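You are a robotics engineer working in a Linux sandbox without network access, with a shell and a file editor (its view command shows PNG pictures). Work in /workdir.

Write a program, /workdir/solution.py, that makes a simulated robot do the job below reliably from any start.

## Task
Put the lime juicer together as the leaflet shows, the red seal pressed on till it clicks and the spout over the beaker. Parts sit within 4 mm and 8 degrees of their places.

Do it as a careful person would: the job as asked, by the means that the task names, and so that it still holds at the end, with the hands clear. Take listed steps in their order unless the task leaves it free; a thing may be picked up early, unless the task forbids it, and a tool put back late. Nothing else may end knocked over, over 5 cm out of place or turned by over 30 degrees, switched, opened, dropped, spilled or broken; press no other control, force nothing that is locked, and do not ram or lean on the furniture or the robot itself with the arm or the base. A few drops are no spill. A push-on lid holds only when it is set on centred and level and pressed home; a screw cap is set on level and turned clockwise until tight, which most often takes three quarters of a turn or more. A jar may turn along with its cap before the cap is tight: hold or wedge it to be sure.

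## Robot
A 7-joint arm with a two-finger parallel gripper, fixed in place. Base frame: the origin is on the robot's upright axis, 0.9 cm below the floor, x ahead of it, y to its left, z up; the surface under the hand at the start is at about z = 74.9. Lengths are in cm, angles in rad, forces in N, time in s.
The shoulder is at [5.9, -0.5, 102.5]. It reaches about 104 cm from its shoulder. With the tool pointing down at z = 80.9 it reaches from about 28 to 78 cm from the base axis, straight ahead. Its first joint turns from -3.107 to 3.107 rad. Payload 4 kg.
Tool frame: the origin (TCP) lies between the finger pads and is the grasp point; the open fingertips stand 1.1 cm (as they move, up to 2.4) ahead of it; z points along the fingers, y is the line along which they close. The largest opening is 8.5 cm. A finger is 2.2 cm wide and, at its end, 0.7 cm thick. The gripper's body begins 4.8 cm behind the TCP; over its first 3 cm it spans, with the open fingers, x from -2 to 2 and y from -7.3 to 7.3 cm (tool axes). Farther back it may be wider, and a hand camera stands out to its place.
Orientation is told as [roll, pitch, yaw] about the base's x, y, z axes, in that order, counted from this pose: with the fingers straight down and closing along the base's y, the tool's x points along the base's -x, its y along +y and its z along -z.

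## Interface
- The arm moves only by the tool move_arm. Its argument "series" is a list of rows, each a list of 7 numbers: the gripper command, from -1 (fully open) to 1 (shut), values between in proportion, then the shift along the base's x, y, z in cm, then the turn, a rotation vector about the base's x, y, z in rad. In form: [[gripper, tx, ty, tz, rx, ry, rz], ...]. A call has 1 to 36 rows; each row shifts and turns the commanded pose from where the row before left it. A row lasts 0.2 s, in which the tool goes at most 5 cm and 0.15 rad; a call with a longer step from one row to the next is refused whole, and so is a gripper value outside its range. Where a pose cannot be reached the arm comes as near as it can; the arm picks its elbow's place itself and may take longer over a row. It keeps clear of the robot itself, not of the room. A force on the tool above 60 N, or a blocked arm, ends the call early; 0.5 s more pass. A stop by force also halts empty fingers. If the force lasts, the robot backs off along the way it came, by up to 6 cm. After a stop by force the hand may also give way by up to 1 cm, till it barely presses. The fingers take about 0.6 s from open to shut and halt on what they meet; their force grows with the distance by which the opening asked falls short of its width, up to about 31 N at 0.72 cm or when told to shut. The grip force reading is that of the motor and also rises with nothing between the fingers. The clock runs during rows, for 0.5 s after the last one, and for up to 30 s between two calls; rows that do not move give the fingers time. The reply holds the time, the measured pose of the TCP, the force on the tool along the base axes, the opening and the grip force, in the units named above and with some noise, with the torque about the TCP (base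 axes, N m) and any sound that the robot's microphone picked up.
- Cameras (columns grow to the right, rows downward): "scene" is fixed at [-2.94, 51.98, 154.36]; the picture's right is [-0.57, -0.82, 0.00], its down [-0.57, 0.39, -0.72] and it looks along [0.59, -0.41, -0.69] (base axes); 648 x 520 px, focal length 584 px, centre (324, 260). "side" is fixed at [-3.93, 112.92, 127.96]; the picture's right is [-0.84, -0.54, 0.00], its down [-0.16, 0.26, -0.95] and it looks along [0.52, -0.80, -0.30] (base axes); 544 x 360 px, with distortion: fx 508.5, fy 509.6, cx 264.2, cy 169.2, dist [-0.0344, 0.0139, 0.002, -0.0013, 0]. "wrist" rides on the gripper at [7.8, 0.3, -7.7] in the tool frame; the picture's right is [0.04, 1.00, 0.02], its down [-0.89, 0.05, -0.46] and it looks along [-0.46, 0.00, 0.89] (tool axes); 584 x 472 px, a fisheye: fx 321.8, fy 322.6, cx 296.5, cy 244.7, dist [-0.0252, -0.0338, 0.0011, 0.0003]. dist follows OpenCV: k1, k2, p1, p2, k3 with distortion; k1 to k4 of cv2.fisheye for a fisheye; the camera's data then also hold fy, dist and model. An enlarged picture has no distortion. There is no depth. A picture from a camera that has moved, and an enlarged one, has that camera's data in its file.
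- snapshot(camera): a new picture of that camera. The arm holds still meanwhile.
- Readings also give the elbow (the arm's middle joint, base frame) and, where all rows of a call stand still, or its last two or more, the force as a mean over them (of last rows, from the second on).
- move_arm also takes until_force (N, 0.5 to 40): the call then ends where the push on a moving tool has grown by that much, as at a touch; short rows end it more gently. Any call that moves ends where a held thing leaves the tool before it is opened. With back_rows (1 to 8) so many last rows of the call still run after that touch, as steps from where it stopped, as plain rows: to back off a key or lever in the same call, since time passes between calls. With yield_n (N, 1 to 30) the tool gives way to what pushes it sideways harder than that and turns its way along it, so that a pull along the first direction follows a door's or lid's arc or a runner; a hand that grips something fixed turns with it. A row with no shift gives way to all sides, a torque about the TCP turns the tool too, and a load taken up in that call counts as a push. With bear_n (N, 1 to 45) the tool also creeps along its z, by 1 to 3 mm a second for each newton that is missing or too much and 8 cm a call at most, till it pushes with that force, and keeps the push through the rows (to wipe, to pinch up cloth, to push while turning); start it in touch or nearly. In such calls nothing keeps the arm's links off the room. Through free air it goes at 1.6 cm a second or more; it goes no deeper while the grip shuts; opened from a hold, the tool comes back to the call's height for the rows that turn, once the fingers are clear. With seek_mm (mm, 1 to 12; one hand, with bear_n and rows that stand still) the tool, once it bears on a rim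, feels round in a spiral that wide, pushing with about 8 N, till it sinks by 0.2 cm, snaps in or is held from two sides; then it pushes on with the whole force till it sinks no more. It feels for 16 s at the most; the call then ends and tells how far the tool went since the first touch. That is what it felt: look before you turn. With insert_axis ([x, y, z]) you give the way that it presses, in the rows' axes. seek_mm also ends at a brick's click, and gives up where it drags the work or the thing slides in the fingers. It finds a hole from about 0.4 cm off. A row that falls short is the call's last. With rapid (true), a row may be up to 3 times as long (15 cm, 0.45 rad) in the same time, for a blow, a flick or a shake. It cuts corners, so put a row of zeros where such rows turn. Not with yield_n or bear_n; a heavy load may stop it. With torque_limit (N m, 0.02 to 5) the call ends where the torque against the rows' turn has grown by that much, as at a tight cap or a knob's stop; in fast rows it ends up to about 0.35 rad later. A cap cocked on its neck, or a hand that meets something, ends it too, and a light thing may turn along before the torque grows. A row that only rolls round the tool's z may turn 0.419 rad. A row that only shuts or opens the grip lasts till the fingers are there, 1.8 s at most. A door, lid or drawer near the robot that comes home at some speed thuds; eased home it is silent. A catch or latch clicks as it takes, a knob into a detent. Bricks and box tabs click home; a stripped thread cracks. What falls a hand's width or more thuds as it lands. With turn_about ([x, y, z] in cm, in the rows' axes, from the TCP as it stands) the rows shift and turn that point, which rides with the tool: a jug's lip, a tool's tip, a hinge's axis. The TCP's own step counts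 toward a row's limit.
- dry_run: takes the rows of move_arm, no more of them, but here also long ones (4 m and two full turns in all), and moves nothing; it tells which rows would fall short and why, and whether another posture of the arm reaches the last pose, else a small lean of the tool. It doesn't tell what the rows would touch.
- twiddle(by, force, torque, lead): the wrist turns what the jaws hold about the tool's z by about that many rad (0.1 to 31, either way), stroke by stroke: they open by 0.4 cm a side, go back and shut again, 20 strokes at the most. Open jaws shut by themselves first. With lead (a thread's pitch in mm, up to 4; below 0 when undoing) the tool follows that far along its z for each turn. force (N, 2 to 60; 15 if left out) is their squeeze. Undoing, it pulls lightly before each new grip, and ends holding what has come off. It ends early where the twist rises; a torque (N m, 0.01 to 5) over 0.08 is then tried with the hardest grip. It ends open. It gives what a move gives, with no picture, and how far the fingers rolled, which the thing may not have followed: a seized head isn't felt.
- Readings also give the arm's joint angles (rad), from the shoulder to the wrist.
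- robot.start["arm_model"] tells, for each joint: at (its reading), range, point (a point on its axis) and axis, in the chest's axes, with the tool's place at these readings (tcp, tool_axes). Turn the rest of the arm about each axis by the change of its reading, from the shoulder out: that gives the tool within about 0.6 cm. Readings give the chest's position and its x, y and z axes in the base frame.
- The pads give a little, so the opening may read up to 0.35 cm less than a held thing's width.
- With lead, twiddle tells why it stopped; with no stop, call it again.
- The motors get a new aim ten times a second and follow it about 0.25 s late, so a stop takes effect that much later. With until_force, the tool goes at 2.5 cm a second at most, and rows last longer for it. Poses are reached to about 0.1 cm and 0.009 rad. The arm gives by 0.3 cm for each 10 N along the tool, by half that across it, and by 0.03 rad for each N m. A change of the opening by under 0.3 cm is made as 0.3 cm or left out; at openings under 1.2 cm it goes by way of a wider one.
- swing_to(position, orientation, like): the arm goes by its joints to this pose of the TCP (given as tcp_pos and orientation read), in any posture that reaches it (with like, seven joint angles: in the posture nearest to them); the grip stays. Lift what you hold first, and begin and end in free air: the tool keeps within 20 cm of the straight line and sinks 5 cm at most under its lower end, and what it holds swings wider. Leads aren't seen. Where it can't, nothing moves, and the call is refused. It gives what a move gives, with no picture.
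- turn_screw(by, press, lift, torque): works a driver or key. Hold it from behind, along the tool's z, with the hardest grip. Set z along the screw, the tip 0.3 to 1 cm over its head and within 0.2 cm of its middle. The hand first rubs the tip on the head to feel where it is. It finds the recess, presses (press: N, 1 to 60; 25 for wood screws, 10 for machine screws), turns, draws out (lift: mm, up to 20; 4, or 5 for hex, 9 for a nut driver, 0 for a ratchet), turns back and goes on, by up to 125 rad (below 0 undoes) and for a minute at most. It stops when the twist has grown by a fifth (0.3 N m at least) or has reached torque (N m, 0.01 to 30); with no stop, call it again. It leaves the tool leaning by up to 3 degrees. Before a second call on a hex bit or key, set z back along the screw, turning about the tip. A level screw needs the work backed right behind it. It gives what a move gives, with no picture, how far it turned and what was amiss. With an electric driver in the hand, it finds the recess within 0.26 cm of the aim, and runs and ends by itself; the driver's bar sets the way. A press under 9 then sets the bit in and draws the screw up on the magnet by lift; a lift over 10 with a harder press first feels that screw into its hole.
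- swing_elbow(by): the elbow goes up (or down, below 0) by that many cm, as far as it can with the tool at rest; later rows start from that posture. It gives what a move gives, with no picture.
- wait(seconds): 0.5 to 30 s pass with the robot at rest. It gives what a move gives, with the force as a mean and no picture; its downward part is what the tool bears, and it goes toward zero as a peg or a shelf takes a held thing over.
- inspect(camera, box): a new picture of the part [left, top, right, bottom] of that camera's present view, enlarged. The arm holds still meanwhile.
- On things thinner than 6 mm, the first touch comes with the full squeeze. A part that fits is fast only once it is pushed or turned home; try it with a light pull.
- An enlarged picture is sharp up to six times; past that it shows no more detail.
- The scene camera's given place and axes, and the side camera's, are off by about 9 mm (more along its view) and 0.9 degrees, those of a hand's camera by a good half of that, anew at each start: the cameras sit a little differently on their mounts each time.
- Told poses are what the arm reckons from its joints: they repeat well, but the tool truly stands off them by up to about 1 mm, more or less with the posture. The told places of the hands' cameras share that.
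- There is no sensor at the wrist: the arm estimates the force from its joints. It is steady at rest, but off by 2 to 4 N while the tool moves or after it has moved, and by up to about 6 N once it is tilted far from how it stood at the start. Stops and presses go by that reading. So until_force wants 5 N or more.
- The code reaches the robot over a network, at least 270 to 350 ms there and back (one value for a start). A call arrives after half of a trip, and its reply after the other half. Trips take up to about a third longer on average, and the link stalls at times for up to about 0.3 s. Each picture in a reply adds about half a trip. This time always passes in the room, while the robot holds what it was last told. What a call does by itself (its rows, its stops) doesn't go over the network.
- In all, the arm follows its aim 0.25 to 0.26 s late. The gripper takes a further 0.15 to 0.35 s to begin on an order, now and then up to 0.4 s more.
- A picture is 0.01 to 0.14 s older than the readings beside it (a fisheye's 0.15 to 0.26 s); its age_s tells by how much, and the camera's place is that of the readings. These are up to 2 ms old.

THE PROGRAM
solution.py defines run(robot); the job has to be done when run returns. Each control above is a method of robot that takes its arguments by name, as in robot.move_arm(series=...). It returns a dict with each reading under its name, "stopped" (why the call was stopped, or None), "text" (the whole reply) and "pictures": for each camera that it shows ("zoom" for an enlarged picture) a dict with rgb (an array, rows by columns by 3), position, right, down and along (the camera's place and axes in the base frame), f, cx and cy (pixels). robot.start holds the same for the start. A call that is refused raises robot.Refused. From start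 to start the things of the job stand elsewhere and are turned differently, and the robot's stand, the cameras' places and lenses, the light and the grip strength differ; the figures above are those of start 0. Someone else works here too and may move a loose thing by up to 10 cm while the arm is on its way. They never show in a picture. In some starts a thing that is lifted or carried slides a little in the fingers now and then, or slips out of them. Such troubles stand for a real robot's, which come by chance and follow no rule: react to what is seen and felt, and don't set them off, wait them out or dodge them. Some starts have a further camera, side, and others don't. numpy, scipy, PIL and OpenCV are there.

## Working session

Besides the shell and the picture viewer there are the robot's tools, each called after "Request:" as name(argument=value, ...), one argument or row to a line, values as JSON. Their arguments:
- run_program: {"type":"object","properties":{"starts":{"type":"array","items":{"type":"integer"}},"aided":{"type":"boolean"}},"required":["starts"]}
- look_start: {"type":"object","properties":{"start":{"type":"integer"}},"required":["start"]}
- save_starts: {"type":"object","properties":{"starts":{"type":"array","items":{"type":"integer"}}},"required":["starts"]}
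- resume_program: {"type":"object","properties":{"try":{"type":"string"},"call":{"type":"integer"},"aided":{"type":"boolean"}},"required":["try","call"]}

Start 0 reads:
clock: 0.0
tcp_pos: [42.64, 17.17, 111.4]
orientation: [0.002, 0.002, 0.0]
contact_force: [0.0, 0.0, 0.0]
wrist_torque: [0.0, 0.0, 0.0]
grip_width: 8.51
grasp_force: 0.1
joint angles: [-0.103, 0.295, -0.75, 1.372, 0.197, 1.552, 2.512]
elbow: [17.7, -1.88, 142.89]
chest position: [-0.01, -0.01, 102.49]
chest axes: [[1.0, 0.0001, 0.0], [-0.0001, 1.0, 0.0], [0.0, 0.0, 1.0]]
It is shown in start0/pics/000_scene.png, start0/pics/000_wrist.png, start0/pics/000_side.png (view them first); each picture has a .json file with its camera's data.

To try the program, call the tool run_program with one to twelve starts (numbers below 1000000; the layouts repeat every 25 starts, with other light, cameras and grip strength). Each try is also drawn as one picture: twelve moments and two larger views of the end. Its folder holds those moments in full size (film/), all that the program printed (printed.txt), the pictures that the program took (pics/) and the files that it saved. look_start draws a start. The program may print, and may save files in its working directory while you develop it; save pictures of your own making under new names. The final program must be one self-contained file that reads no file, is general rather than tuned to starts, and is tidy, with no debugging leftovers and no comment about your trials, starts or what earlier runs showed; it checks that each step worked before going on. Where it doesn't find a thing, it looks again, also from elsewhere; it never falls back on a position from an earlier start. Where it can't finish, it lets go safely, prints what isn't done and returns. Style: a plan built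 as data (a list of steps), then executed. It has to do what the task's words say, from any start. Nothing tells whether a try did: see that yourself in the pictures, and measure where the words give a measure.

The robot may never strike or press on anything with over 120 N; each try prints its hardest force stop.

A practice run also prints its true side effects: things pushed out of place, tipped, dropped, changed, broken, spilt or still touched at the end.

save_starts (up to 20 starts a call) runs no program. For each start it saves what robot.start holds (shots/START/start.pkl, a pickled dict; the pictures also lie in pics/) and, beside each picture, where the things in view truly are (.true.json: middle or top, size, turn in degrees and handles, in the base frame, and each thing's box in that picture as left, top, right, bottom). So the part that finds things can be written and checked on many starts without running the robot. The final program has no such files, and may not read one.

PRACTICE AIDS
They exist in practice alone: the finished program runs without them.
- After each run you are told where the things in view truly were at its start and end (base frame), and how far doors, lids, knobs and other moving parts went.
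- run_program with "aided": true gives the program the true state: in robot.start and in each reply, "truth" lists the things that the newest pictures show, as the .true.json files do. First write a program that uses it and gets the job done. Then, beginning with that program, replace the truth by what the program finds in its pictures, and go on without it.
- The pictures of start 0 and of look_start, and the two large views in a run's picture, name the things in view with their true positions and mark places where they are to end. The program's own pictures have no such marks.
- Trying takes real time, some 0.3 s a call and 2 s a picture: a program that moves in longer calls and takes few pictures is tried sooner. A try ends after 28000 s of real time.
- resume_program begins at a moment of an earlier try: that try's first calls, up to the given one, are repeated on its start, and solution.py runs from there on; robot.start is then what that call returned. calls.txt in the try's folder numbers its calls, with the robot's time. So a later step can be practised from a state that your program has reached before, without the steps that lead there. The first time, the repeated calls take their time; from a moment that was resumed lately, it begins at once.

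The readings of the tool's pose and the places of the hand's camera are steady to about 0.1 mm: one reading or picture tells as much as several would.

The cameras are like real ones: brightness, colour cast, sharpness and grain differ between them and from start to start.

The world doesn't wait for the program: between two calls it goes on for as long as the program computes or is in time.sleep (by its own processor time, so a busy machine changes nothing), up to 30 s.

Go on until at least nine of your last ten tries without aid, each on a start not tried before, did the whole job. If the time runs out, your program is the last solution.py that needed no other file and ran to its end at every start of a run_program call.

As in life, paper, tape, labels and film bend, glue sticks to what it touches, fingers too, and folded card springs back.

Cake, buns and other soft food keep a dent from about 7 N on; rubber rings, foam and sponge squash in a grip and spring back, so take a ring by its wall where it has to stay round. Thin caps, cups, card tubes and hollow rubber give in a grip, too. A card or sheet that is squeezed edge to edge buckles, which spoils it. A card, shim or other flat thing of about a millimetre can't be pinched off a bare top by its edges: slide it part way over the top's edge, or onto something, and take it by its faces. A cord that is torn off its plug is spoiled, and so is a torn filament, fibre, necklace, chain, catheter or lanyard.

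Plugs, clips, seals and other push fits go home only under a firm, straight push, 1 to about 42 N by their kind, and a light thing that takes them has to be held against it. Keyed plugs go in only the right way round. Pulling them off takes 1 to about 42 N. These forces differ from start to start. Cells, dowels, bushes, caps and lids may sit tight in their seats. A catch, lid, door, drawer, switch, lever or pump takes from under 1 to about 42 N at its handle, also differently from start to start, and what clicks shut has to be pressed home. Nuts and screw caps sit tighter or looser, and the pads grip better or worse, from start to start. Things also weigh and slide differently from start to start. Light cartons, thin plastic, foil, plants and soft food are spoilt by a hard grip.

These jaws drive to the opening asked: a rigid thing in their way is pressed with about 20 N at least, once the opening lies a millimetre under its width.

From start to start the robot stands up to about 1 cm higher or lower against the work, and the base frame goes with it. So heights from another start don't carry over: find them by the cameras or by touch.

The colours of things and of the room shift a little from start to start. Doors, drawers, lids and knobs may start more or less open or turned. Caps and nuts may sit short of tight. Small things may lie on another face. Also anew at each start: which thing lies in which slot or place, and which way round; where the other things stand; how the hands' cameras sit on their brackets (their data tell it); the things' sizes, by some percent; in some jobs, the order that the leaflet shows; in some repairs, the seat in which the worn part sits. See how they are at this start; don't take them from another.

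```bash
cd /workdir && ls -laR . | head -50 && for f in start0/pics/*.json; do echo $f; cat $f; echo; done; nproc; free -g; python3 -c "import cv2, scipy, numpy; print(cv2.__version__, scipy.__version__, numpy.__version__)"
```

```text
.:
total 16
drwxr-xr-x  4 agent agent 4096 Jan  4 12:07 .
drwxr-xr-x 22 root  root  4096 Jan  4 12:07 ..
drwxr-xr-x  2 agent agent 4096 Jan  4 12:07 pics
drwxr-xr-x  3 agent agent 4096 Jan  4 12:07 start0

./pics:
total 8
drwxr-xr-x 2 agent agent 4096 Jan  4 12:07 .
drwxr-xr-x 4 agent agent 4096 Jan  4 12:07 ..

./start0:
total 12
drwxr-xr-x 3 agent agent 4096 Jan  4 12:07 .
drwxr-xr-x 4 agent agent 4096 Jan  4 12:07 ..
drwxr-xr-x 2 agent agent 4096 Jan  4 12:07 pics

./start0/pics:
total 1252
drwxr-xr-x 2 agent agent   4096 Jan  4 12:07 .
drwxr-xr-x 3 agent agent   4096 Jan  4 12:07 ..
-rw-r--r-- 1 agent agent    194 Jan  1  1970 000_scene.json
-rw-r--r-- 1 agent agent 551290 Jan  1  1970 000_scene.png
-rw-r--r-- 1 agent agent    275 Jan  1  1970 000_side.json
-rw-r--r-- 1 agent agent 324576 Jan  1  1970 000_side.png
-rw-r--r-- 1 agent agent    273 Jan  1  1970 000_wrist.json
-rw-r--r-- 1 agent agent 376965 Jan  1  1970 000_wrist.png
start0/pics/000_scene.json
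{"position": [-2.94, 51.98, 154.36], "right": [-0.5701, -0.8216, 0.0], "down": [-0.5678, 0.394, -0.7228], "along": [0.5938, -0.412, -0.6911], "f": 584.5, "cx": 324.0, "cy": 260.0, "age_s": 0.04}
start0/pics/000_side.json
{"position": [-3.93, 112.92, 127.96], "right": [-0.8413, -0.5405, 0.0], "down": [-0.1641, 0.2555, -0.9528], "along": [0.515, -0.8016, -0.3037], "f": 508.5, "cx": 264.2, "cy": 169.2, "fy": 509.6, "dist": [-0.0344, 0.0139, 0.002, -0.0013, 0], "model": "radial", "age_s": 0.037}
start0/pics/000_wrist.json
{"position": [34.78, 17.5, 119.06], "right": [-0.0416, 0.9989, -0.0195], "down": [0.8861, 0.0459, 0.4612], "along": [0.4616, 0.0019, -0.8871], "f": 321.8, "cx": 296.5, "cy": 244.7, "fy": 322.6, "dist": [-0.0252, -0.0338, 0.0011, 0.0003], "model": "fisheye", "age_s": 0.204}
2
               total        used        free      shared  buff/cache   available
Mem:               3           0           3           0           0           3
Swap:              0           0           0
4.12.0 1.16.1 2.3.5
```

View /workdir/start0/pics/000_scene.png

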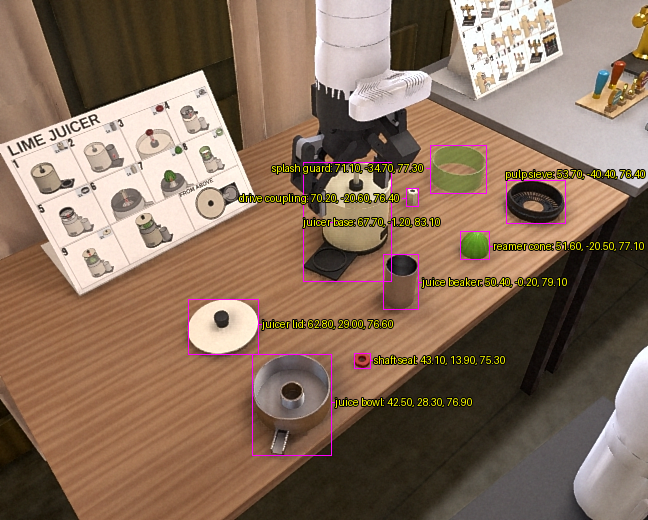

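View /workdir/start0/pics/000_wrist.png

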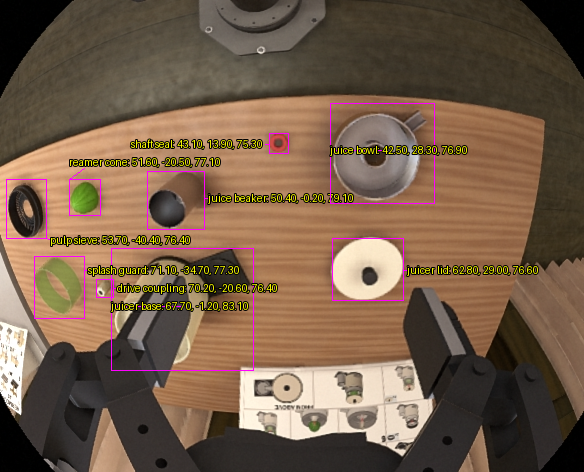

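View /workdir/start0/pics/000_side.png

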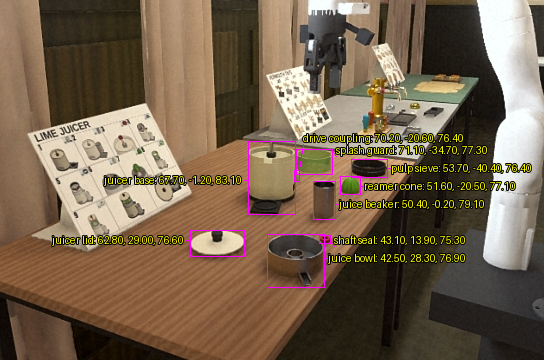

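Request:
save_starts(
  starts=[0,1,2,3,4,5,6,7,8,9,10,11,12,13,14,15,16,17,18,19],
)

```text
shots/0: start.pkl, pics/000_scene.true.json, pics/000_wrist.true.json, pics/000_side.true.json
shots/1: start.pkl, pics/000_scene.true.json, pics/000_wrist.true.json, pics/000_side.true.json
shots/2: start.pkl, pics/000_scene.true.json, pics/000_wrist.true.json, pics/000_side.true.json
shots/3: start.pkl, pics/000_scene.true.json, pics/000_wrist.true.json, pics/000_side.true.json
shots/4: start.pkl, pics/000_scene.true.json, pics/000_wrist.true.json, pics/000_side.true.json
shots/5: start.pkl, pics/000_scene.true.json, pics/000_wrist.true.json, pics/000_side.true.json
shots/6: start.pkl, pics/000_scene.true.json, pics/000_wrist.true.json, pics/000_side.true.json
shots/7: start.pkl, pics/000_scene.true.json, pics/000_wrist.true.json, pics/000_side.true.json
shots/8: start.pkl, pics/000_scene.true.json, pics/000_wrist.true.json, pics/000_side.true.json
shots/9: start.pkl, pics/000_scene.true.json, pics/000_wrist.true.json, pics/000_side.true.json
shots/10: start.pkl, pics/000_scene.true.json, pics/000_wrist.true.json, pics/000_side.true.json
shots/11: start.pkl, pics/000_scene.true.json, pics/000_wrist.true.json, pics/000_side.true.json
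shots/12: start.pkl, pics/000_scene.true.json, pics/000_wrist.true.json, pics/000_side.true.json
shots/13: start.pkl, pics/000_scene.true.json, pics/000_wrist.true.json, pics/000_side.true.json
shots/14: start.pkl, pics/000_scene.true.json, pics/000_wrist.true.json, pics/000_side.true.json
shots/15: start.pkl, pics/000_scene.true.json, pics/000_wrist.true.json, pics/000_side.true.json
shots/16: start.pkl, pics/000_scene.true.json, pics/000_wrist.true.json, pics/000_side.true.json
shots/17: start.pkl, pics/000_scene.true.json, pics/000_wrist.true.json, pics/000_side.true.json
shots/18: start.pkl, pics/000_scene.true.json, pics/000_wrist.true.json, pics/000_side.true.json
shots/19: start.pkl, pics/000_scene.true.json, pics/000_wrist.true.json, pics/000_side.true.json
```

```bash
cd /workdir && ls shots shots/0 shots/0/* pics | head -80; cat shots/0/pics/*scene.true.json 2>/dev/null || find shots/0 -name '*.true.json' | head -1 | xargs cat
```

```text
shots/0/start.pkl

pics:

shots:
0
1
10
11
12
13
14
15
16
17
18
19
2
3
4
5
6
7
8
9

shots/0:
pics
start.pkl

shots/0/pics:
000_scene.json
000_scene.png
000_scene.true.json
000_side.json
000_side.png
000_side.true.json
000_wrist.json
000_wrist.png
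000_wrist.true.json
{"time_s": 0.0, "things": [{"name": "juicer base", "centre": [67.7, -1.2, 83.1], "size": [20.6, 13.4, 16.4], "yaw": 114.0, "tilt": 0, "foot_top_z": [74.9, 91.3], "box": [303, 162, 391, 281]}, {"name": "juice beaker", "centre": [50.4, -0.2, 79.1], "size": [5.5, 5.5, 8.4], "yaw": -177.0, "tilt": 0, "foot_top_z": [74.9, 83.3], "box": [383, 254, 418, 309]}, {"name": "juice bowl", "centre": [42.5, 28.3, 76.9], "size": [15.2, 11.9, 4.2], "yaw": 133.0, "tilt": 0, "foot_top_z": [74.9, 79.0], "box": [252, 354, 331, 455]}, {"name": "pulp sieve", "centre": [53.7, -40.4, 76.4], "size": [11.9, 11.9, 3.1], "yaw": -77.0, "tilt": 0, "foot_top_z": [74.9, 77.9], "box": [506, 180, 565, 223]}, {"name": "drive coupling", "centre": [70.2, -20.6, 76.4], "size": [2.0, 2.3, 3.2], "yaw": 0.0, "tilt": 0, "foot_top_z": [74.9, 78.0], "box": [406, 188, 418, 206]}, {"name": "reamer cone", "centre": [51.6, -20.5, 77.1], "size": [5.5, 5.5, 4.4], "yaw": 31.0, "tilt": 0, "foot_top_z": [74.9, 79.3], "box": [460, 231, 489, 259]}, {"name": "splash guard", "centre": [71.1, -34.7, 77.3], "size": [11.9, 11.9, 4.9], "yaw": 117.0, "tilt": 0, "foot_top_z": [74.9, 79.8], "box": [430, 145, 486, 193]}, {"name": "juicer lid", "centre": [62.8, 29.0, 76.6], "size": [12.1, 12.1, 3.5], "yaw": 179.0, "tilt": 0, "foot_top_z": [74.9, 78.3], "box": [188, 299, 258, 354]}, {"name": "shaft seal", "centre": [43.1, 13.9, 75.3], "size": [2.6, 2.6, 0.9], "yaw": -72.0, "tilt": 0, "foot_top_z": [74.9, 75.7], "box": [354, 353, 370, 368]}]}
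```

Request:
save_starts(
  starts=[20,21,22,23,24,25,26,27,28,29,30,31,32,33,34,35,36,37,38,39],
)

```text
shots/20: start.pkl, pics/000_scene.true.json, pics/000_wrist.true.json, pics/000_side.true.json
shots/21: start.pkl, pics/000_scene.true.json, pics/000_wrist.true.json, pics/000_side.true.json
shots/22: start.pkl, pics/000_scene.true.json, pics/000_wrist.true.json, pics/000_side.true.json
shots/23: start.pkl, pics/000_scene.true.json, pics/000_wrist.true.json, pics/000_side.true.json
shots/24: start.pkl, pics/000_scene.true.json, pics/000_wrist.true.json, pics/000_side.true.json
shots/25: start.pkl, pics/000_scene.true.json, pics/000_wrist.true.json, pics/000_side.true.json
shots/26: start.pkl, pics/000_scene.true.json, pics/000_wrist.true.json, pics/000_side.true.json
shots/27: start.pkl, pics/000_scene.true.json, pics/000_wrist.true.json, pics/000_side.true.json
shots/28: start.pkl, pics/000_scene.true.json, pics/000_wrist.true.json, pics/000_side.true.json
shots/29: start.pkl, pics/000_scene.true.json, pics/000_wrist.true.json, pics/000_side.true.json
shots/30: start.pkl, pics/000_scene.true.json, pics/000_wrist.true.json, pics/000_side.true.json
shots/31: start.pkl, pics/000_scene.true.json, pics/000_wrist.true.json, pics/000_side.true.json
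shots/32: start.pkl, pics/000_scene.true.json, pics/000_wrist.true.json, pics/000_side.true.json
shots/33: start.pkl, pics/000_scene.true.json, pics/000_wrist.true.json, pics/000_side.true.json
shots/34: start.pkl, pics/000_scene.true.json, pics/000_wrist.true.json, pics/000_side.true.json
shots/35: start.pkl, pics/000_scene.true.json, pics/000_wrist.true.json, pics/000_side.true.json
shots/36: start.pkl, pics/000_scene.true.json, pics/000_wrist.true.json, pics/000_side.true.json
shots/37: start.pkl, pics/000_scene.true.json, pics/000_wrist.true.json, pics/000_side.true.json
shots/38: start.pkl, pics/000_scene.true.json, pics/000_wrist.true.json, pics/000_side.true.json
shots/39: start.pkl, pics/000_scene.true.json, pics/000_wrist.true.json, pics/000_side.true.json
```

```bash
cd /workdir && cat > /tmp/a.py <<'E'
import json,pickle,glob,numpy as np
from PIL import Image
d=pickle.load(open('shots/0/start.pkl','rb'))
for k,v in d.items():
    if k!='pictures': print(k,v)
for c,p in d['pictures'].items(): print(c,{k:(v if k!='rgb' else v.shape) for k,v in p.items()})
for s in range(40):
    d=pickle.load(open(f'shots/{s}/start.pkl','rb'))
    print(s,d['tcp_pos'],d['orientation'],list(d['pictures']),d['pictures']['scene']['position'],d['pictures']['scene']['rgb'].shape,d['pictures']['wrist']['rgb'].shape,d['pictures']['wrist'].get('model'),d['pictures']['scene'].get('model'),d['pictures']['wrist']['f'])
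    T={}
    for f in glob.glob(f'shots/{s}/pics/*.true.json'):
        for t in json.load(open(f))['things']: T[t['name']]=t
    if s<6:
      for n,t in T.items(): print('   ',n,t['centre'],t['size'],t['yaw'],t['tilt'],t['foot_top_z'])
    else: print('    ',len(T),[(n,t['tilt']) for n,t in T.items() if t['tilt']])
for k in range(0,4):
    im=Image.new('RGB',(648*3,520*2))
    for i in range(6):
        im.paste(Image.open(f'shots/{k*6+i}/pics/000_scene.png'),(648*(i%3),520*(i//3)))
    im.save(f'/tmp/m{k}.png')
E
python3 /tmp/a.py
```

```text
stopped None
text clock: 0.0
tcp_pos: [42.64, 17.17, 111.4]
orientation: [0.002, 0.002, 0.0]
contact_force: [0.0, 0.0, 0.0]
wrist_torque: [0.0, 0.0, 0.0]
grip_width: 8.51
grasp_force: 0.1
joint angles: [-0.103, 0.295, -0.75, 1.372, 0.197, 1.552, 2.512]
elbow: [17.7, -1.88, 142.89]
chest position: [-0.01, -0.01, 102.49]
chest axes: [[1.0, 0.0001, 0.0], [-0.0001, 1.0, 0.0], [0.0, 0.0, 1.0]]
clock 0.0
tcp_pos [42.64, 17.17, 111.4]
orientation [0.002, 0.002, 0.0]
contact_force [0.0, 0.0, 0.0]
wrist_torque [0.0, 0.0, 0.0]
grip_width 8.51
grasp_force 0.1
joint angles [-0.103, 0.295, -0.75, 1.372, 0.197, 1.552, 2.512]
elbow [17.7, -1.88, 142.89]
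chest position [-0.01, -0.01, 102.49]
chest axes [[1.0, 0.0001, 0.0], [-0.0001, 1.0, 0.0], [0.0, 0.0, 1.0]]
arm_model {'at': [-0.10228, 0.29583, -0.75032, 1.37218, 0.19792, 1.55177, 2.51101], 'range': [[-3.05433, 3.05433], [-2.19911, 2.19911], [-3.05433, 3.05433], [0.03491, 2.53073], [-3.05433, 3.05433], [-2.04204, 2.04204], [-3.05433, 3.05433]], 'point': [[6.0, 0.0, -12.84], [5.94, -0.53, 0.0], [11.98, -1.8, 20.12], [17.71, -1.92, 40.38], [34.19, 10.87, 40.08], [42.73, 17.12, 39.86], [42.68, 17.15, 23.12]], 'axis': [[0.0, 0.0, 1.0], [0.1021, 0.9948, 0.0], [-0.29, 0.0298, -0.9566], [-0.5741, 0.7943, 0.1988], [-0.8079, -0.589, 0.0203], [-0.5891, 0.8081, 0.0022], [0.0023, -0.001, 1.0]], 'slides': [False, False, False, False, False, False, False], 'tcp': [42.65, 17.17, 8.91], 'tool_axes': [[-1.0, 0.0006, 0.0023], [0.0006, 1.0, 0.001], [-0.0023, 0.001, -1.0]]}
scene {'position': array([ -2.94,  51.98, 154.36]), 'right': array([-0.5701, -0.8216,  0.    ]), 'down': array([-0.5678,  0.394 , -0.7228]), 'along': array([ 0.5938, -0.412 , -0.6911]), 'f': 584.5, 'cx': 324.0, 'cy': 260.0, 'age_s': 0.04, 'rgb': (520, 648, 3)}
wrist {'position': array([ 34.78,  17.5 , 119.06]), 'right': array([-0.0416,  0.9989, -0.0195]), 'down': array([0.8861, 0.0459, 0.4612]), 'along': array([ 0.4616,  0.0019, -0.8871]), 'f': 321.8, 'cx': 296.5, 'cy': 244.7, 'fy': 322.6, 'dist': array([-0.0252, -0.0338,  0.0011,  0.0003]), 'model': 'fisheye', 'age_s': 0.204, 'rgb': (472, 584, 3)}
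side {'position': array([ -3.93, 112.92, 127.96]), 'right': array([-0.8413, -0.5405,  0.    ]), 'down': array([-0.1641,  0.2555, -0.9528]), 'along': array([ 0.515 , -0.8016, -0.3037]), 'f': 508.5, 'cx': 264.2, 'cy': 169.2, 'fy': 509.6, 'dist': array([-0.0344,  0.0139,  0.002 , -0.0013,  0.    ]), 'model': 'radial', 'age_s': 0.037, 'rgb': (360, 544, 3)}
0 [42.64, 17.17, 111.4] [0.002, 0.002, 0.0] ['scene', 'wrist', 'side'] [ -2.94  51.98 154.36] (520, 648, 3) (472, 584, 3) fisheye None 321.8
    juicer base [67.7, -1.2, 83.1] [20.6, 13.4, 16.4] 114.0 0 [74.9, 91.3]
    juice beaker [50.4, -0.2, 79.1] [5.5, 5.5, 8.4] -177.0 0 [74.9, 83.3]
    juice bowl [42.5, 28.3, 76.9] [15.2, 11.9, 4.2] 133.0 0 [74.9, 79.0]
    pulp sieve [53.7, -40.4, 76.4] [11.9, 11.9, 3.1] -77.0 0 [74.9, 77.9]
    drive coupling [70.2, -20.6, 76.4] [2.0, 2.3, 3.2] 0.0 0 [74.9, 78.0]
    reamer cone [51.6, -20.5, 77.1] [5.5, 5.5, 4.4] 31.0 0 [74.9, 79.3]
    splash guard [71.1, -34.7, 77.3] [11.9, 11.9, 4.9] 117.0 0 [74.9, 79.8]
    juicer lid [62.8, 29.0, 76.6] [12.1, 12.1, 3.5] 179.0 0 [74.9, 78.3]
    shaft seal [43.1, 13.9, 75.3] [2.6, 2.6, 0.9] -72.0 0 [74.9, 75.7]
1 [39.47, -36.71, 109.91] [-0.002, -0.001, -0.002] ['scene', 'wrist', 'side'] [  5.91  42.03 172.32] (520, 648, 3) (472, 584, 3) fisheye None 286.1
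    juicer base [59.9, -0.7, 81.8] [20.2, 13.2, 16.1] -180.0 0 [73.8, 89.9]
    juice beaker [40.3, -6.9, 77.9] [5.4, 5.4, 8.3] 31.0 0 [73.8, 82.0]
    juice bowl [40.3, 29.0, 75.8] [14.9, 11.6, 4.1] -4.0 0 [73.8, 77.9]
    pulp sieve [59.6, 22.5, 75.3] [11.6, 11.6, 3.0] -158.0 0 [73.8, 76.8]
    drive coupling [40.7, 9.8, 75.3] [1.9, 2.2, 3.1] -177.0 0 [73.8, 76.9]
    reamer cone [44.9, 5.8, 76.0] [5.4, 5.4, 4.4] 132.0 0 [73.8, 78.1]
    splash guard [46.3, -40.2, 76.2] [11.6, 11.6, 4.9] -100.0 0 [73.8, 78.6]
    juicer lid [52.4, -22.4, 75.5] [11.8, 11.8, 3.4] -19.0 0 [73.8, 77.2]
    shaft seal [35.2, -16.5, 74.2] [2.5, 2.5, 0.9] -15.0 0 [73.8, 74.7]
2 [48.35, 24.81, 109.05] [0.0, 0.0, -0.001] ['scene', 'wrist', 'side'] [  7.5  -65.98 163.02] (520, 648, 3) (472, 584, 3) fisheye None 310.5
    juicer base [54.5, -20.4, 81.1] [20.1, 13.1, 16.0] 87.0 0 [73.1, 89.1]
    juice beaker [41.6, -1.0, 77.2] [5.4, 5.4, 8.2] -100.0 0 [73.1, 81.3]
    juice bowl [68.2, -38.9, 75.1] [14.9, 11.6, 4.1] 61.0 0 [73.1, 77.1]
    pulp sieve [43.8, 11.0, 74.6] [11.6, 11.6, 3.0] 126.0 0 [73.1, 76.1]
    drive coupling [52.3, -2.5, 74.6] [1.9, 2.2, 3.1] -121.0 0 [73.1, 76.2]
    reamer cone [45.6, -33.7, 75.2] [5.4, 5.4, 4.3] -110.0 0 [73.1, 77.4]
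    splash guard [66.1, 6.3, 75.5] [11.6, 11.6, 4.8] -89.0 0 [73.1, 77.9]
    juicer lid [39.3, -52.1, 74.8] [11.8, 11.8, 3.4] 160.0 0 [73.1, 76.4]
    shaft seal [75.1, -7.8, 73.5] [2.5, 2.5, 0.9] -87.0 0 [73.1, 73.9]
3 [45.89, 3.03, 109.28] [0.0, 0.0, -0.002] ['scene', 'wrist', 'side'] [ 25.28  82.79 164.66] (520, 648, 3) (472, 584, 3) fisheye None 287.2
    juicer base [64.9, -7.8, 81.6] [19.6, 12.8, 15.7] 65.0 0 [73.7, 89.4]
    juice beaker [65.0, -29.6, 77.7] [5.3, 5.3, 8.0] -55.0 0 [73.7, 81.7]
    juice bowl [87.9, -27.6, 75.7] [14.5, 11.3, 4.0] 162.0 0 [73.7, 77.7]
    pulp sieve [70.1, 20.8, 75.2] [11.3, 11.3, 2.9] -67.0 0 [73.7, 76.6]
    drive coupling [55.4, -34.2, 75.2] [1.9, 2.2, 3.0] -121.0 0 [73.7, 76.7]
    reamer cone [48.8, -1.3, 75.8] [5.3, 5.3, 4.3] -91.0 0 [73.7, 78.0]
    splash guard [50.4, 15.1, 76.1] [11.3, 11.3, 4.7] -7.0 0 [73.7, 78.4]
    juicer lid [62.9, -48.1, 75.4] [11.5, 11.5, 3.3] -136.0 0 [73.7, 77.0]
    shaft seal [45.6, -10.5, 74.1] [2.5, 2.5, 0.9] 172.0 0 [73.7, 74.6]
4 [42.51, 17.55, 105.92] [0.0, 0.0, -0.002] ['scene', 'wrist', 'side'] [ 17.69 -67.58 162.25] (520, 648, 3) (472, 584, 3) fisheye None 316.8
    juicer base [64.9, -19.3, 82.7] [20.8, 13.6, 16.6] -90.0 0 [74.4, 91.0]
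    juice beaker [46.3, -19.1, 78.7] [5.6, 5.6, 8.5] -113.0 0 [74.4, 82.9]
    juice bowl [68.6, -47.7, 76.5] [15.4, 12.0, 4.2] 65.0 0 [74.5, 78.6]
    pulp sieve [48.6, -41.0, 76.0] [12.0, 12.0, 3.1] 172.0 0 [74.5, 77.5]
    drive coupling [51.5, -23.8, 76.0] [2.0, 2.3, 3.2] -39.0 0 [74.5, 77.6]
    reamer cone [80.4, -29.7, 76.7] [5.6, 5.6, 4.5] 85.0 0 [74.4, 78.9]
    splash guard [71.6, 3.6, 76.9] [12.0, 12.0, 5.0] 7.0 0 [74.4, 79.4]
    juicer lid [64.2, 26.0, 76.2] [12.2, 12.2, 3.5] 115.0 0 [74.4, 77.9]
    shaft seal [55.5, -0.2, 74.9] [2.6, 2.6, 0.9] 85.0 0 [74.5, 75.3]
5 [20.58, -31.45, 113.6] [0.0, 0.0, 0.002] ['scene', 'wrist', 'side'] [ 34.06  41.02 171.92] (520, 648, 3) (472, 584, 3) fisheye None 316.4
    juicer base [68.1, -17.4, 81.7] [19.8, 12.9, 15.8] -58.0 0 [73.8, 89.6]
    juice beaker [39.6, -25.1, 77.8] [5.3, 5.3, 8.1] -95.0 0 [73.8, 81.8]
    juice bowl [67.1, -39.2, 75.8] [14.6, 11.4, 4.0] 47.0 0 [73.8, 77.8]
    pulp sieve [68.0, 5.6, 75.2] [11.4, 11.4, 2.9] -177.0 0 [73.8, 76.7]
    drive coupling [48.1, -19.1, 75.3] [1.9, 2.2, 3.0] -78.0 0 [73.8, 76.8]
    reamer cone [38.3, -13.7, 75.9] [5.3, 5.3, 4.3] 95.0 0 [73.8, 78.0]
    splash guard [43.1, -35.5, 76.1] [11.4, 11.4, 4.8] 66.0 0 [73.8, 78.5]
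    juicer lid [50.6, 12.1, 75.4] [11.6, 11.6, 3.3] 169.0 0 [73.8, 77.1]
    shaft seal [58.3, -0.5, 74.2] [2.5, 2.5, 0.9] -44.0 0 [73.8, 74.6]
6 [32.95, 31.98, 108.39] [0.0, 0.0, 0.0] ['scene', 'wrist', 'side'] [  5.83 -46.4  165.04] (520, 648, 3) (472, 584, 3) fisheye None 295.9
     9 []
7 [44.63, 30.99, 108.87] [0.0, 0.0, 0.0] ['scene', 'wrist', 'side'] [ -4.75 -48.36 167.85] (520, 648, 3) (472, 584, 3) fisheye None 280.9
     9 []
8 [43.59, -14.65, 111.22] [0.0, 0.0, -0.002] ['scene', 'wrist', 'side'] [ 29.56  54.45 159.29] (520, 648, 3) (472, 584, 3) fisheye None 300.2
     9 []
9 [50.12, 2.51, 105.25] [0.0, 0.0, 0.002] ['scene', 'wrist', 'side'] [ 20.55 -77.32 168.38] (520, 648, 3) (472, 584, 3) fisheye None 298.5
     9 []
10 [43.59, -14.59, 113.74] [0.0, 0.0, 0.0] ['scene', 'wrist', 'side'] [ 29.83 -71.61 167.94] (520, 648, 3) (472, 584, 3) fisheye None 296.5
     9 []
11 [45.18, 8.57, 106.04] [0.0, 0.0, 0.0] ['scene', 'wrist', 'side'] [ 10.57  85.31 144.41] (520, 648, 3) (472, 584, 3) fisheye None 324.0
     9 []
12 [47.27, -12.67, 109.86] [0.0, 0.0, 0.0] ['scene', 'wrist', 'side'] [  0.28  84.24 182.23] (520, 648, 3) (472, 584, 3) fisheye None 316.8
     9 []
13 [45.91, -29.01, 103.64] [-0.002, 0.0, 0.004] ['scene', 'wrist', 'side'] [ 38.59 120.14 158.44] (520, 648, 3) (472, 584, 3) fisheye None 297.1
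     9 []
14 [29.24, -35.5, 107.23] [0.0, 0.0, -0.002] ['scene', 'wrist', 'side'] [ -2.52  40.79 160.78] (520, 648, 3) (472, 584, 3) fisheye None 315.8
     9 []
15 [39.85, -22.89, 113.84] [0.0, 0.002, 0.0] ['scene', 'wrist', 'side'] [  6.82  50.09 176.71] (520, 648, 3) (472, 584, 3) fisheye None 307.1
     9 []
16 [52.73, -8.96, 103.5] [0.0, -0.002, -0.002] ['scene', 'wrist', 'side'] [ 31.7   62.33 149.71] (520, 648, 3) (472, 584, 3) fisheye None 317.9
     10 []
17 [25.4, 27.72, 113.71] [0.0, 0.0, 0.0] ['scene', 'wrist', 'side'] [ 14.19 -46.29 165.42] (520, 648, 3) (472, 584, 3) fisheye None 303.6
     9 []
18 [47.54, 26.31, 104.06] [0.0, 0.0, 0.0] ['scene', 'wrist', 'side'] [  3.9  -46.27 152.47] (520, 648, 3) (472, 584, 3) fisheye None 306.7
     9 []
19 [43.97, -13.48, 112.88] [0.001, 0.0, 0.0] ['scene', 'wrist', 'side'] [ 11.6   39.95 172.83] (520, 648, 3) (472, 584, 3) fisheye None 318.6
     9 []
20 [45.31, 7.81, 108.89] [-0.001, -0.002, -0.002] ['scene', 'wrist', 'side'] [  1.73  53.65 156.58] (520, 648, 3) (472, 584, 3) fisheye None 329.6
     9 []
21 [32.93, 18.21, 112.12] [-0.002, 0.0, 0.0] ['scene', 'wrist', 'side'] [ 38.66  46.95 170.65] (520, 648, 3) (472, 584, 3) fisheye None 298.7
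     9 []
22 [45.23, 8.3, 110.51] [-0.002, 0.0, 0.0] ['scene', 'wrist', 'side'] [ 23.57 -62.45 160.82] (520, 648, 3) (472, 584, 3) fisheye None 304.1
     9 []
23 [47.13, -27.1, 107.61] [0.0, -0.002, 0.0] ['scene', 'wrist', 'side'] [ 23.78  72.7  180.94] (520, 648, 3) (472, 584, 3) fisheye None 288.9
     9 []
24 [46.25, 11.39, 104.91] [0.0, 0.0, -0.002] ['scene', 'wrist', 'side'] [ 27.74  97.9  173.14] (520, 648, 3) (472, 584, 3) fisheye None 310.2
     10 []
25 [39.65, -31.24, 110.98] [-0.002, 0.0, 0.0] ['scene', 'wrist', 'side'] [  9.55  59.37 205.61] (520, 648, 3) (472, 584, 3) fisheye None 336.1
     9 []
26 [34.42, -30.51, 107.38] [0.0, 0.0, 0.0] ['scene', 'wrist', 'side'] [ 34.76  76.16 151.87] (520, 648, 3) (472, 584, 3) fisheye None 314.1
     9 []
27 [40.41, 21.99, 110.33] [0.0, 0.0, -0.002] ['scene', 'wrist', 'side'] [  9.04 -87.55 142.25] (520, 648, 3) (472, 584, 3) fisheye None 306.5
     9 []
28 [45.63, -5.92, 109.19] [0.0, -0.002, 0.0] ['scene', 'wrist', 'side'] [ 39.7  -90.26 138.39] (520, 648, 3) (472, 584, 3) fisheye None 304.8
     9 []
29 [52.13, -8.92, 104.23] [0.0, 0.0, 0.0] ['scene', 'wrist', 'side'] [ 19.01 -66.88 163.63] (520, 648, 3) (472, 584, 3) fisheye None 312.3
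     9 []
30 [27.08, -37.2, 107.13] [-0.002, 0.0, 0.002] ['scene', 'wrist', 'side'] [  8.58  80.82 175.6 ] (520, 648, 3) (472, 584, 3) fisheye None 328.4
     9 []
31 [44.25, 3.84, 111.85] [0.0, 0.0, -0.002] ['scene', 'wrist', 'side'] [ 22.14  74.73 159.72] (520, 648, 3) (472, 584, 3) fisheye None 318.2
     9 []
32 [30.55, 33.67, 105.76] [0.0, 0.0, 0.0] ['scene', 'wrist', 'side'] [  0.35 -59.71 162.35] (520, 648, 3) (472, 584, 3) fisheye None 297.6
     9 []
33 [45.11, 8.9, 109.29] [0.0, 0.0, 0.0] ['scene', 'wrist', 'side'] [ 17.66 -62.86 152.17] (520, 648, 3) (472, 584, 3) fisheye None 296.8
     9 []
34 [34.18, -27.25, 111.25] [0.002, 0.002, 0.002] ['scene', 'wrist', 'side'] [-23.7   70.67 165.63] (520, 648, 3) (472, 584, 3) fisheye None 309.2
     9 []
35 [43.01, 16.24, 108.64] [0.002, -0.002, 0.0] ['scene', 'wrist', 'side'] [  9.75 -82.67 144.47] (520, 648, 3) (472, 584, 3) fisheye None 293.0
     9 []
36 [41.54, -19.73, 110.88] [0.0, 0.0, 0.0] ['scene', 'wrist', 'side'] [  6.86  91.79 191.09] (520, 648, 3) (472, 584, 3) fisheye None 309.8
     9 []
37 [35.59, 27.72, 113.17] [0.0, 0.0, 0.0] ['scene', 'wrist', 'side'] [ 14.02 -62.39 154.27] (520, 648, 3) (472, 584, 3) fisheye None 296.0
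     9 []
38 [45.97, -9.81, 108.85] [-0.002, 0.0, 0.002] ['scene', 'wrist', 'side'] [ 43.05  63.03 172.56] (520, 648, 3) (472, 584, 3) fisheye None 325.8
     9 []
39 [44.97, -22.44, 107.96] [0.0, 0.0, 0.0] ['scene', 'wrist', 'side'] [ 36.34  67.99 161.38] (520, 648, 3) (472, 584, 3) fisheye None 298.0
     9 []
```

View /tmp/m0.png

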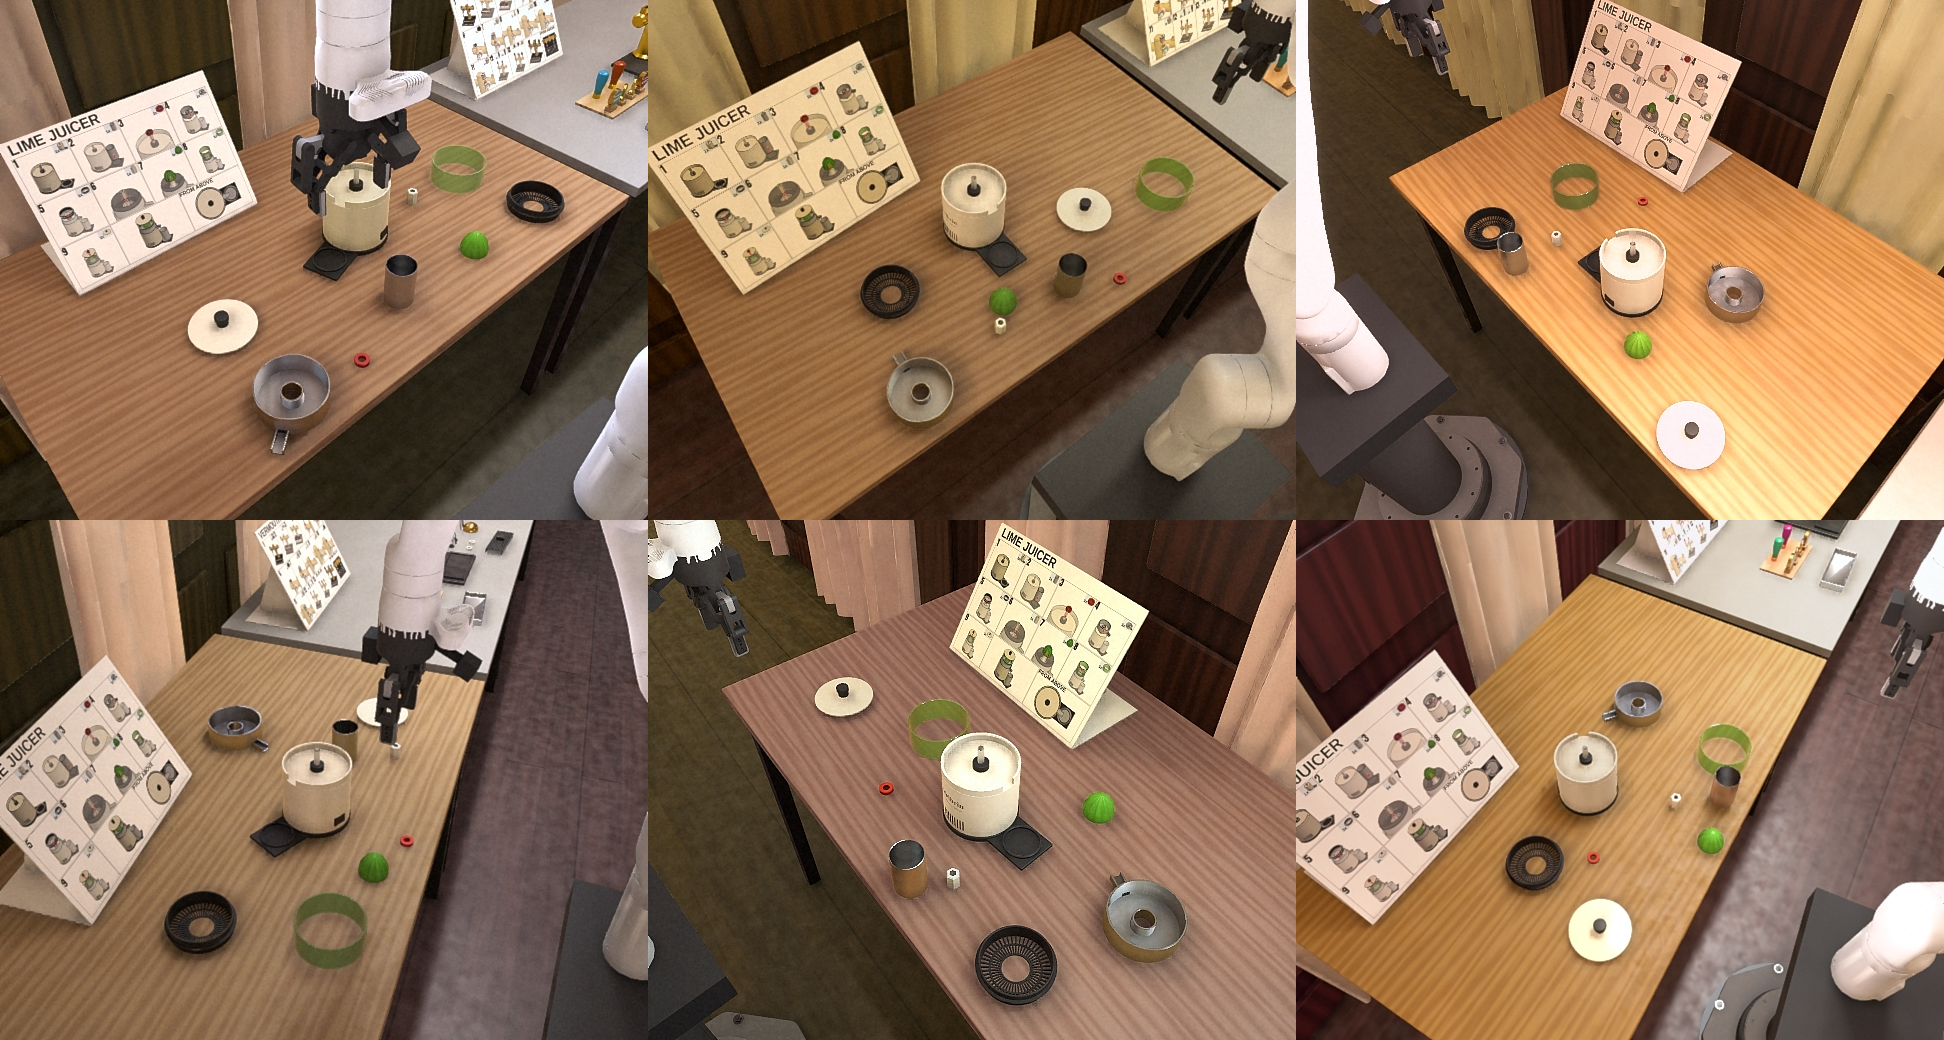

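View /tmp/m2.png

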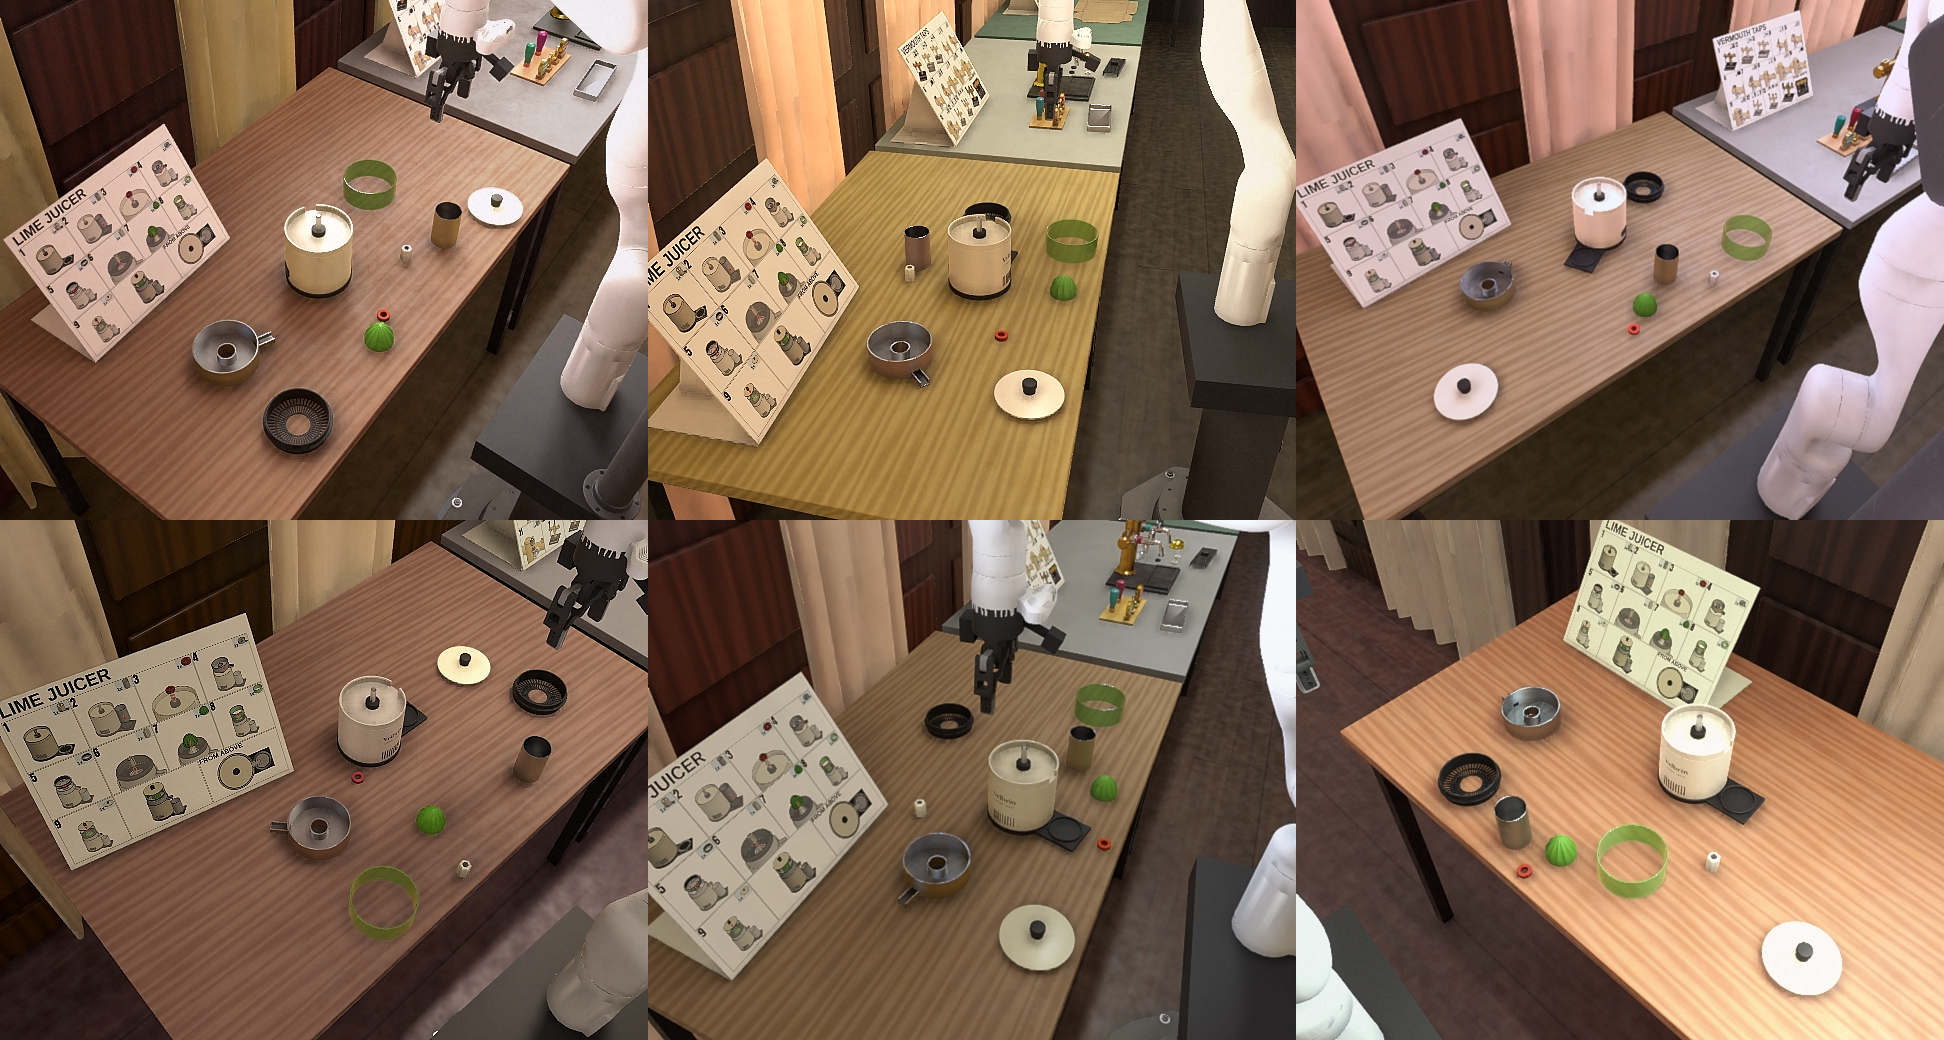

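```bash
cd /workdir && cat > solution.py <<'E'
import numpy as np, pickle, json
def run(robot):
    print([m for m in dir(robot) if not m.startswith('_')])
    print(robot.start.get('truth'))
    for box in ([0,60,260,300],[0,110,130,215],[110,70,240,175],[30,180,160,285],[140,140,270,245]):
        r=robot.inspect(camera='scene',box=box)
        print(r['text']); print({k:(v if k!='rgb' else v.shape) for k,v in r['pictures']['zoom'].items()})
    T=robot.start['truth']
    for box in ([290,150,410,290],[370,245,430,315],[240,345,345,460],[500,170,570,230],[395,180,430,212],[452,225,497,265],[422,138,494,200],[180,290,266,360],[345,345,380,375]):
        r=robot.inspect(camera='scene',box=box)
    for box in ([235,130,315,220],[255,225,335,295],[295,140,400,225],[185,220,250,265]):
        r=robot.inspect(camera='side',box=box)
    print(r['text']); print(r.get('truth'))
E
python3 - <<'E'
import json,glob
for s in (16,24):
  for f in glob.glob(f'/workdir/shots/{s}/pics/*.true.json'):
    print(s,f,[t['name'] for t in json.load(open(f))['things']])
E
```

```text
16 /workdir/shots/16/pics/000_wrist.true.json ['juicer base', 'juice beaker', 'juice bowl', 'pulp sieve', 'drive coupling', 'reamer cone', 'splash guard', 'juicer lid', 'shaft seal', 'leaflet']
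16 /workdir/shots/16/pics/000_side.true.json ['juicer base', 'juice beaker', 'juice bowl', 'pulp sieve', 'drive coupling', 'reamer cone', 'splash guard', 'juicer lid', 'shaft seal', 'leaflet']
16 /workdir/shots/16/pics/000_scene.true.json ['juicer base', 'juice beaker', 'juice bowl', 'pulp sieve', 'drive coupling', 'reamer cone', 'splash guard', 'juicer lid', 'shaft seal', 'leaflet']
24 /workdir/shots/24/pics/000_wrist.true.json ['juicer base', 'juice beaker', 'juice bowl', 'pulp sieve', 'drive coupling', 'reamer cone', 'splash guard', 'juicer lid', 'shaft seal', 'leaflet']
24 /workdir/shots/24/pics/000_side.true.json ['juicer base', 'juice beaker', 'juice bowl', 'pulp sieve', 'drive coupling', 'reamer cone', 'splash guard', 'juicer lid', 'shaft seal', 'leaflet']
24 /workdir/shots/24/pics/000_scene.true.json ['juicer base', 'juice beaker', 'juice bowl', 'pulp sieve', 'drive coupling', 'reamer cone', 'splash guard', 'juicer lid', 'shaft seal', 'leaflet']
```

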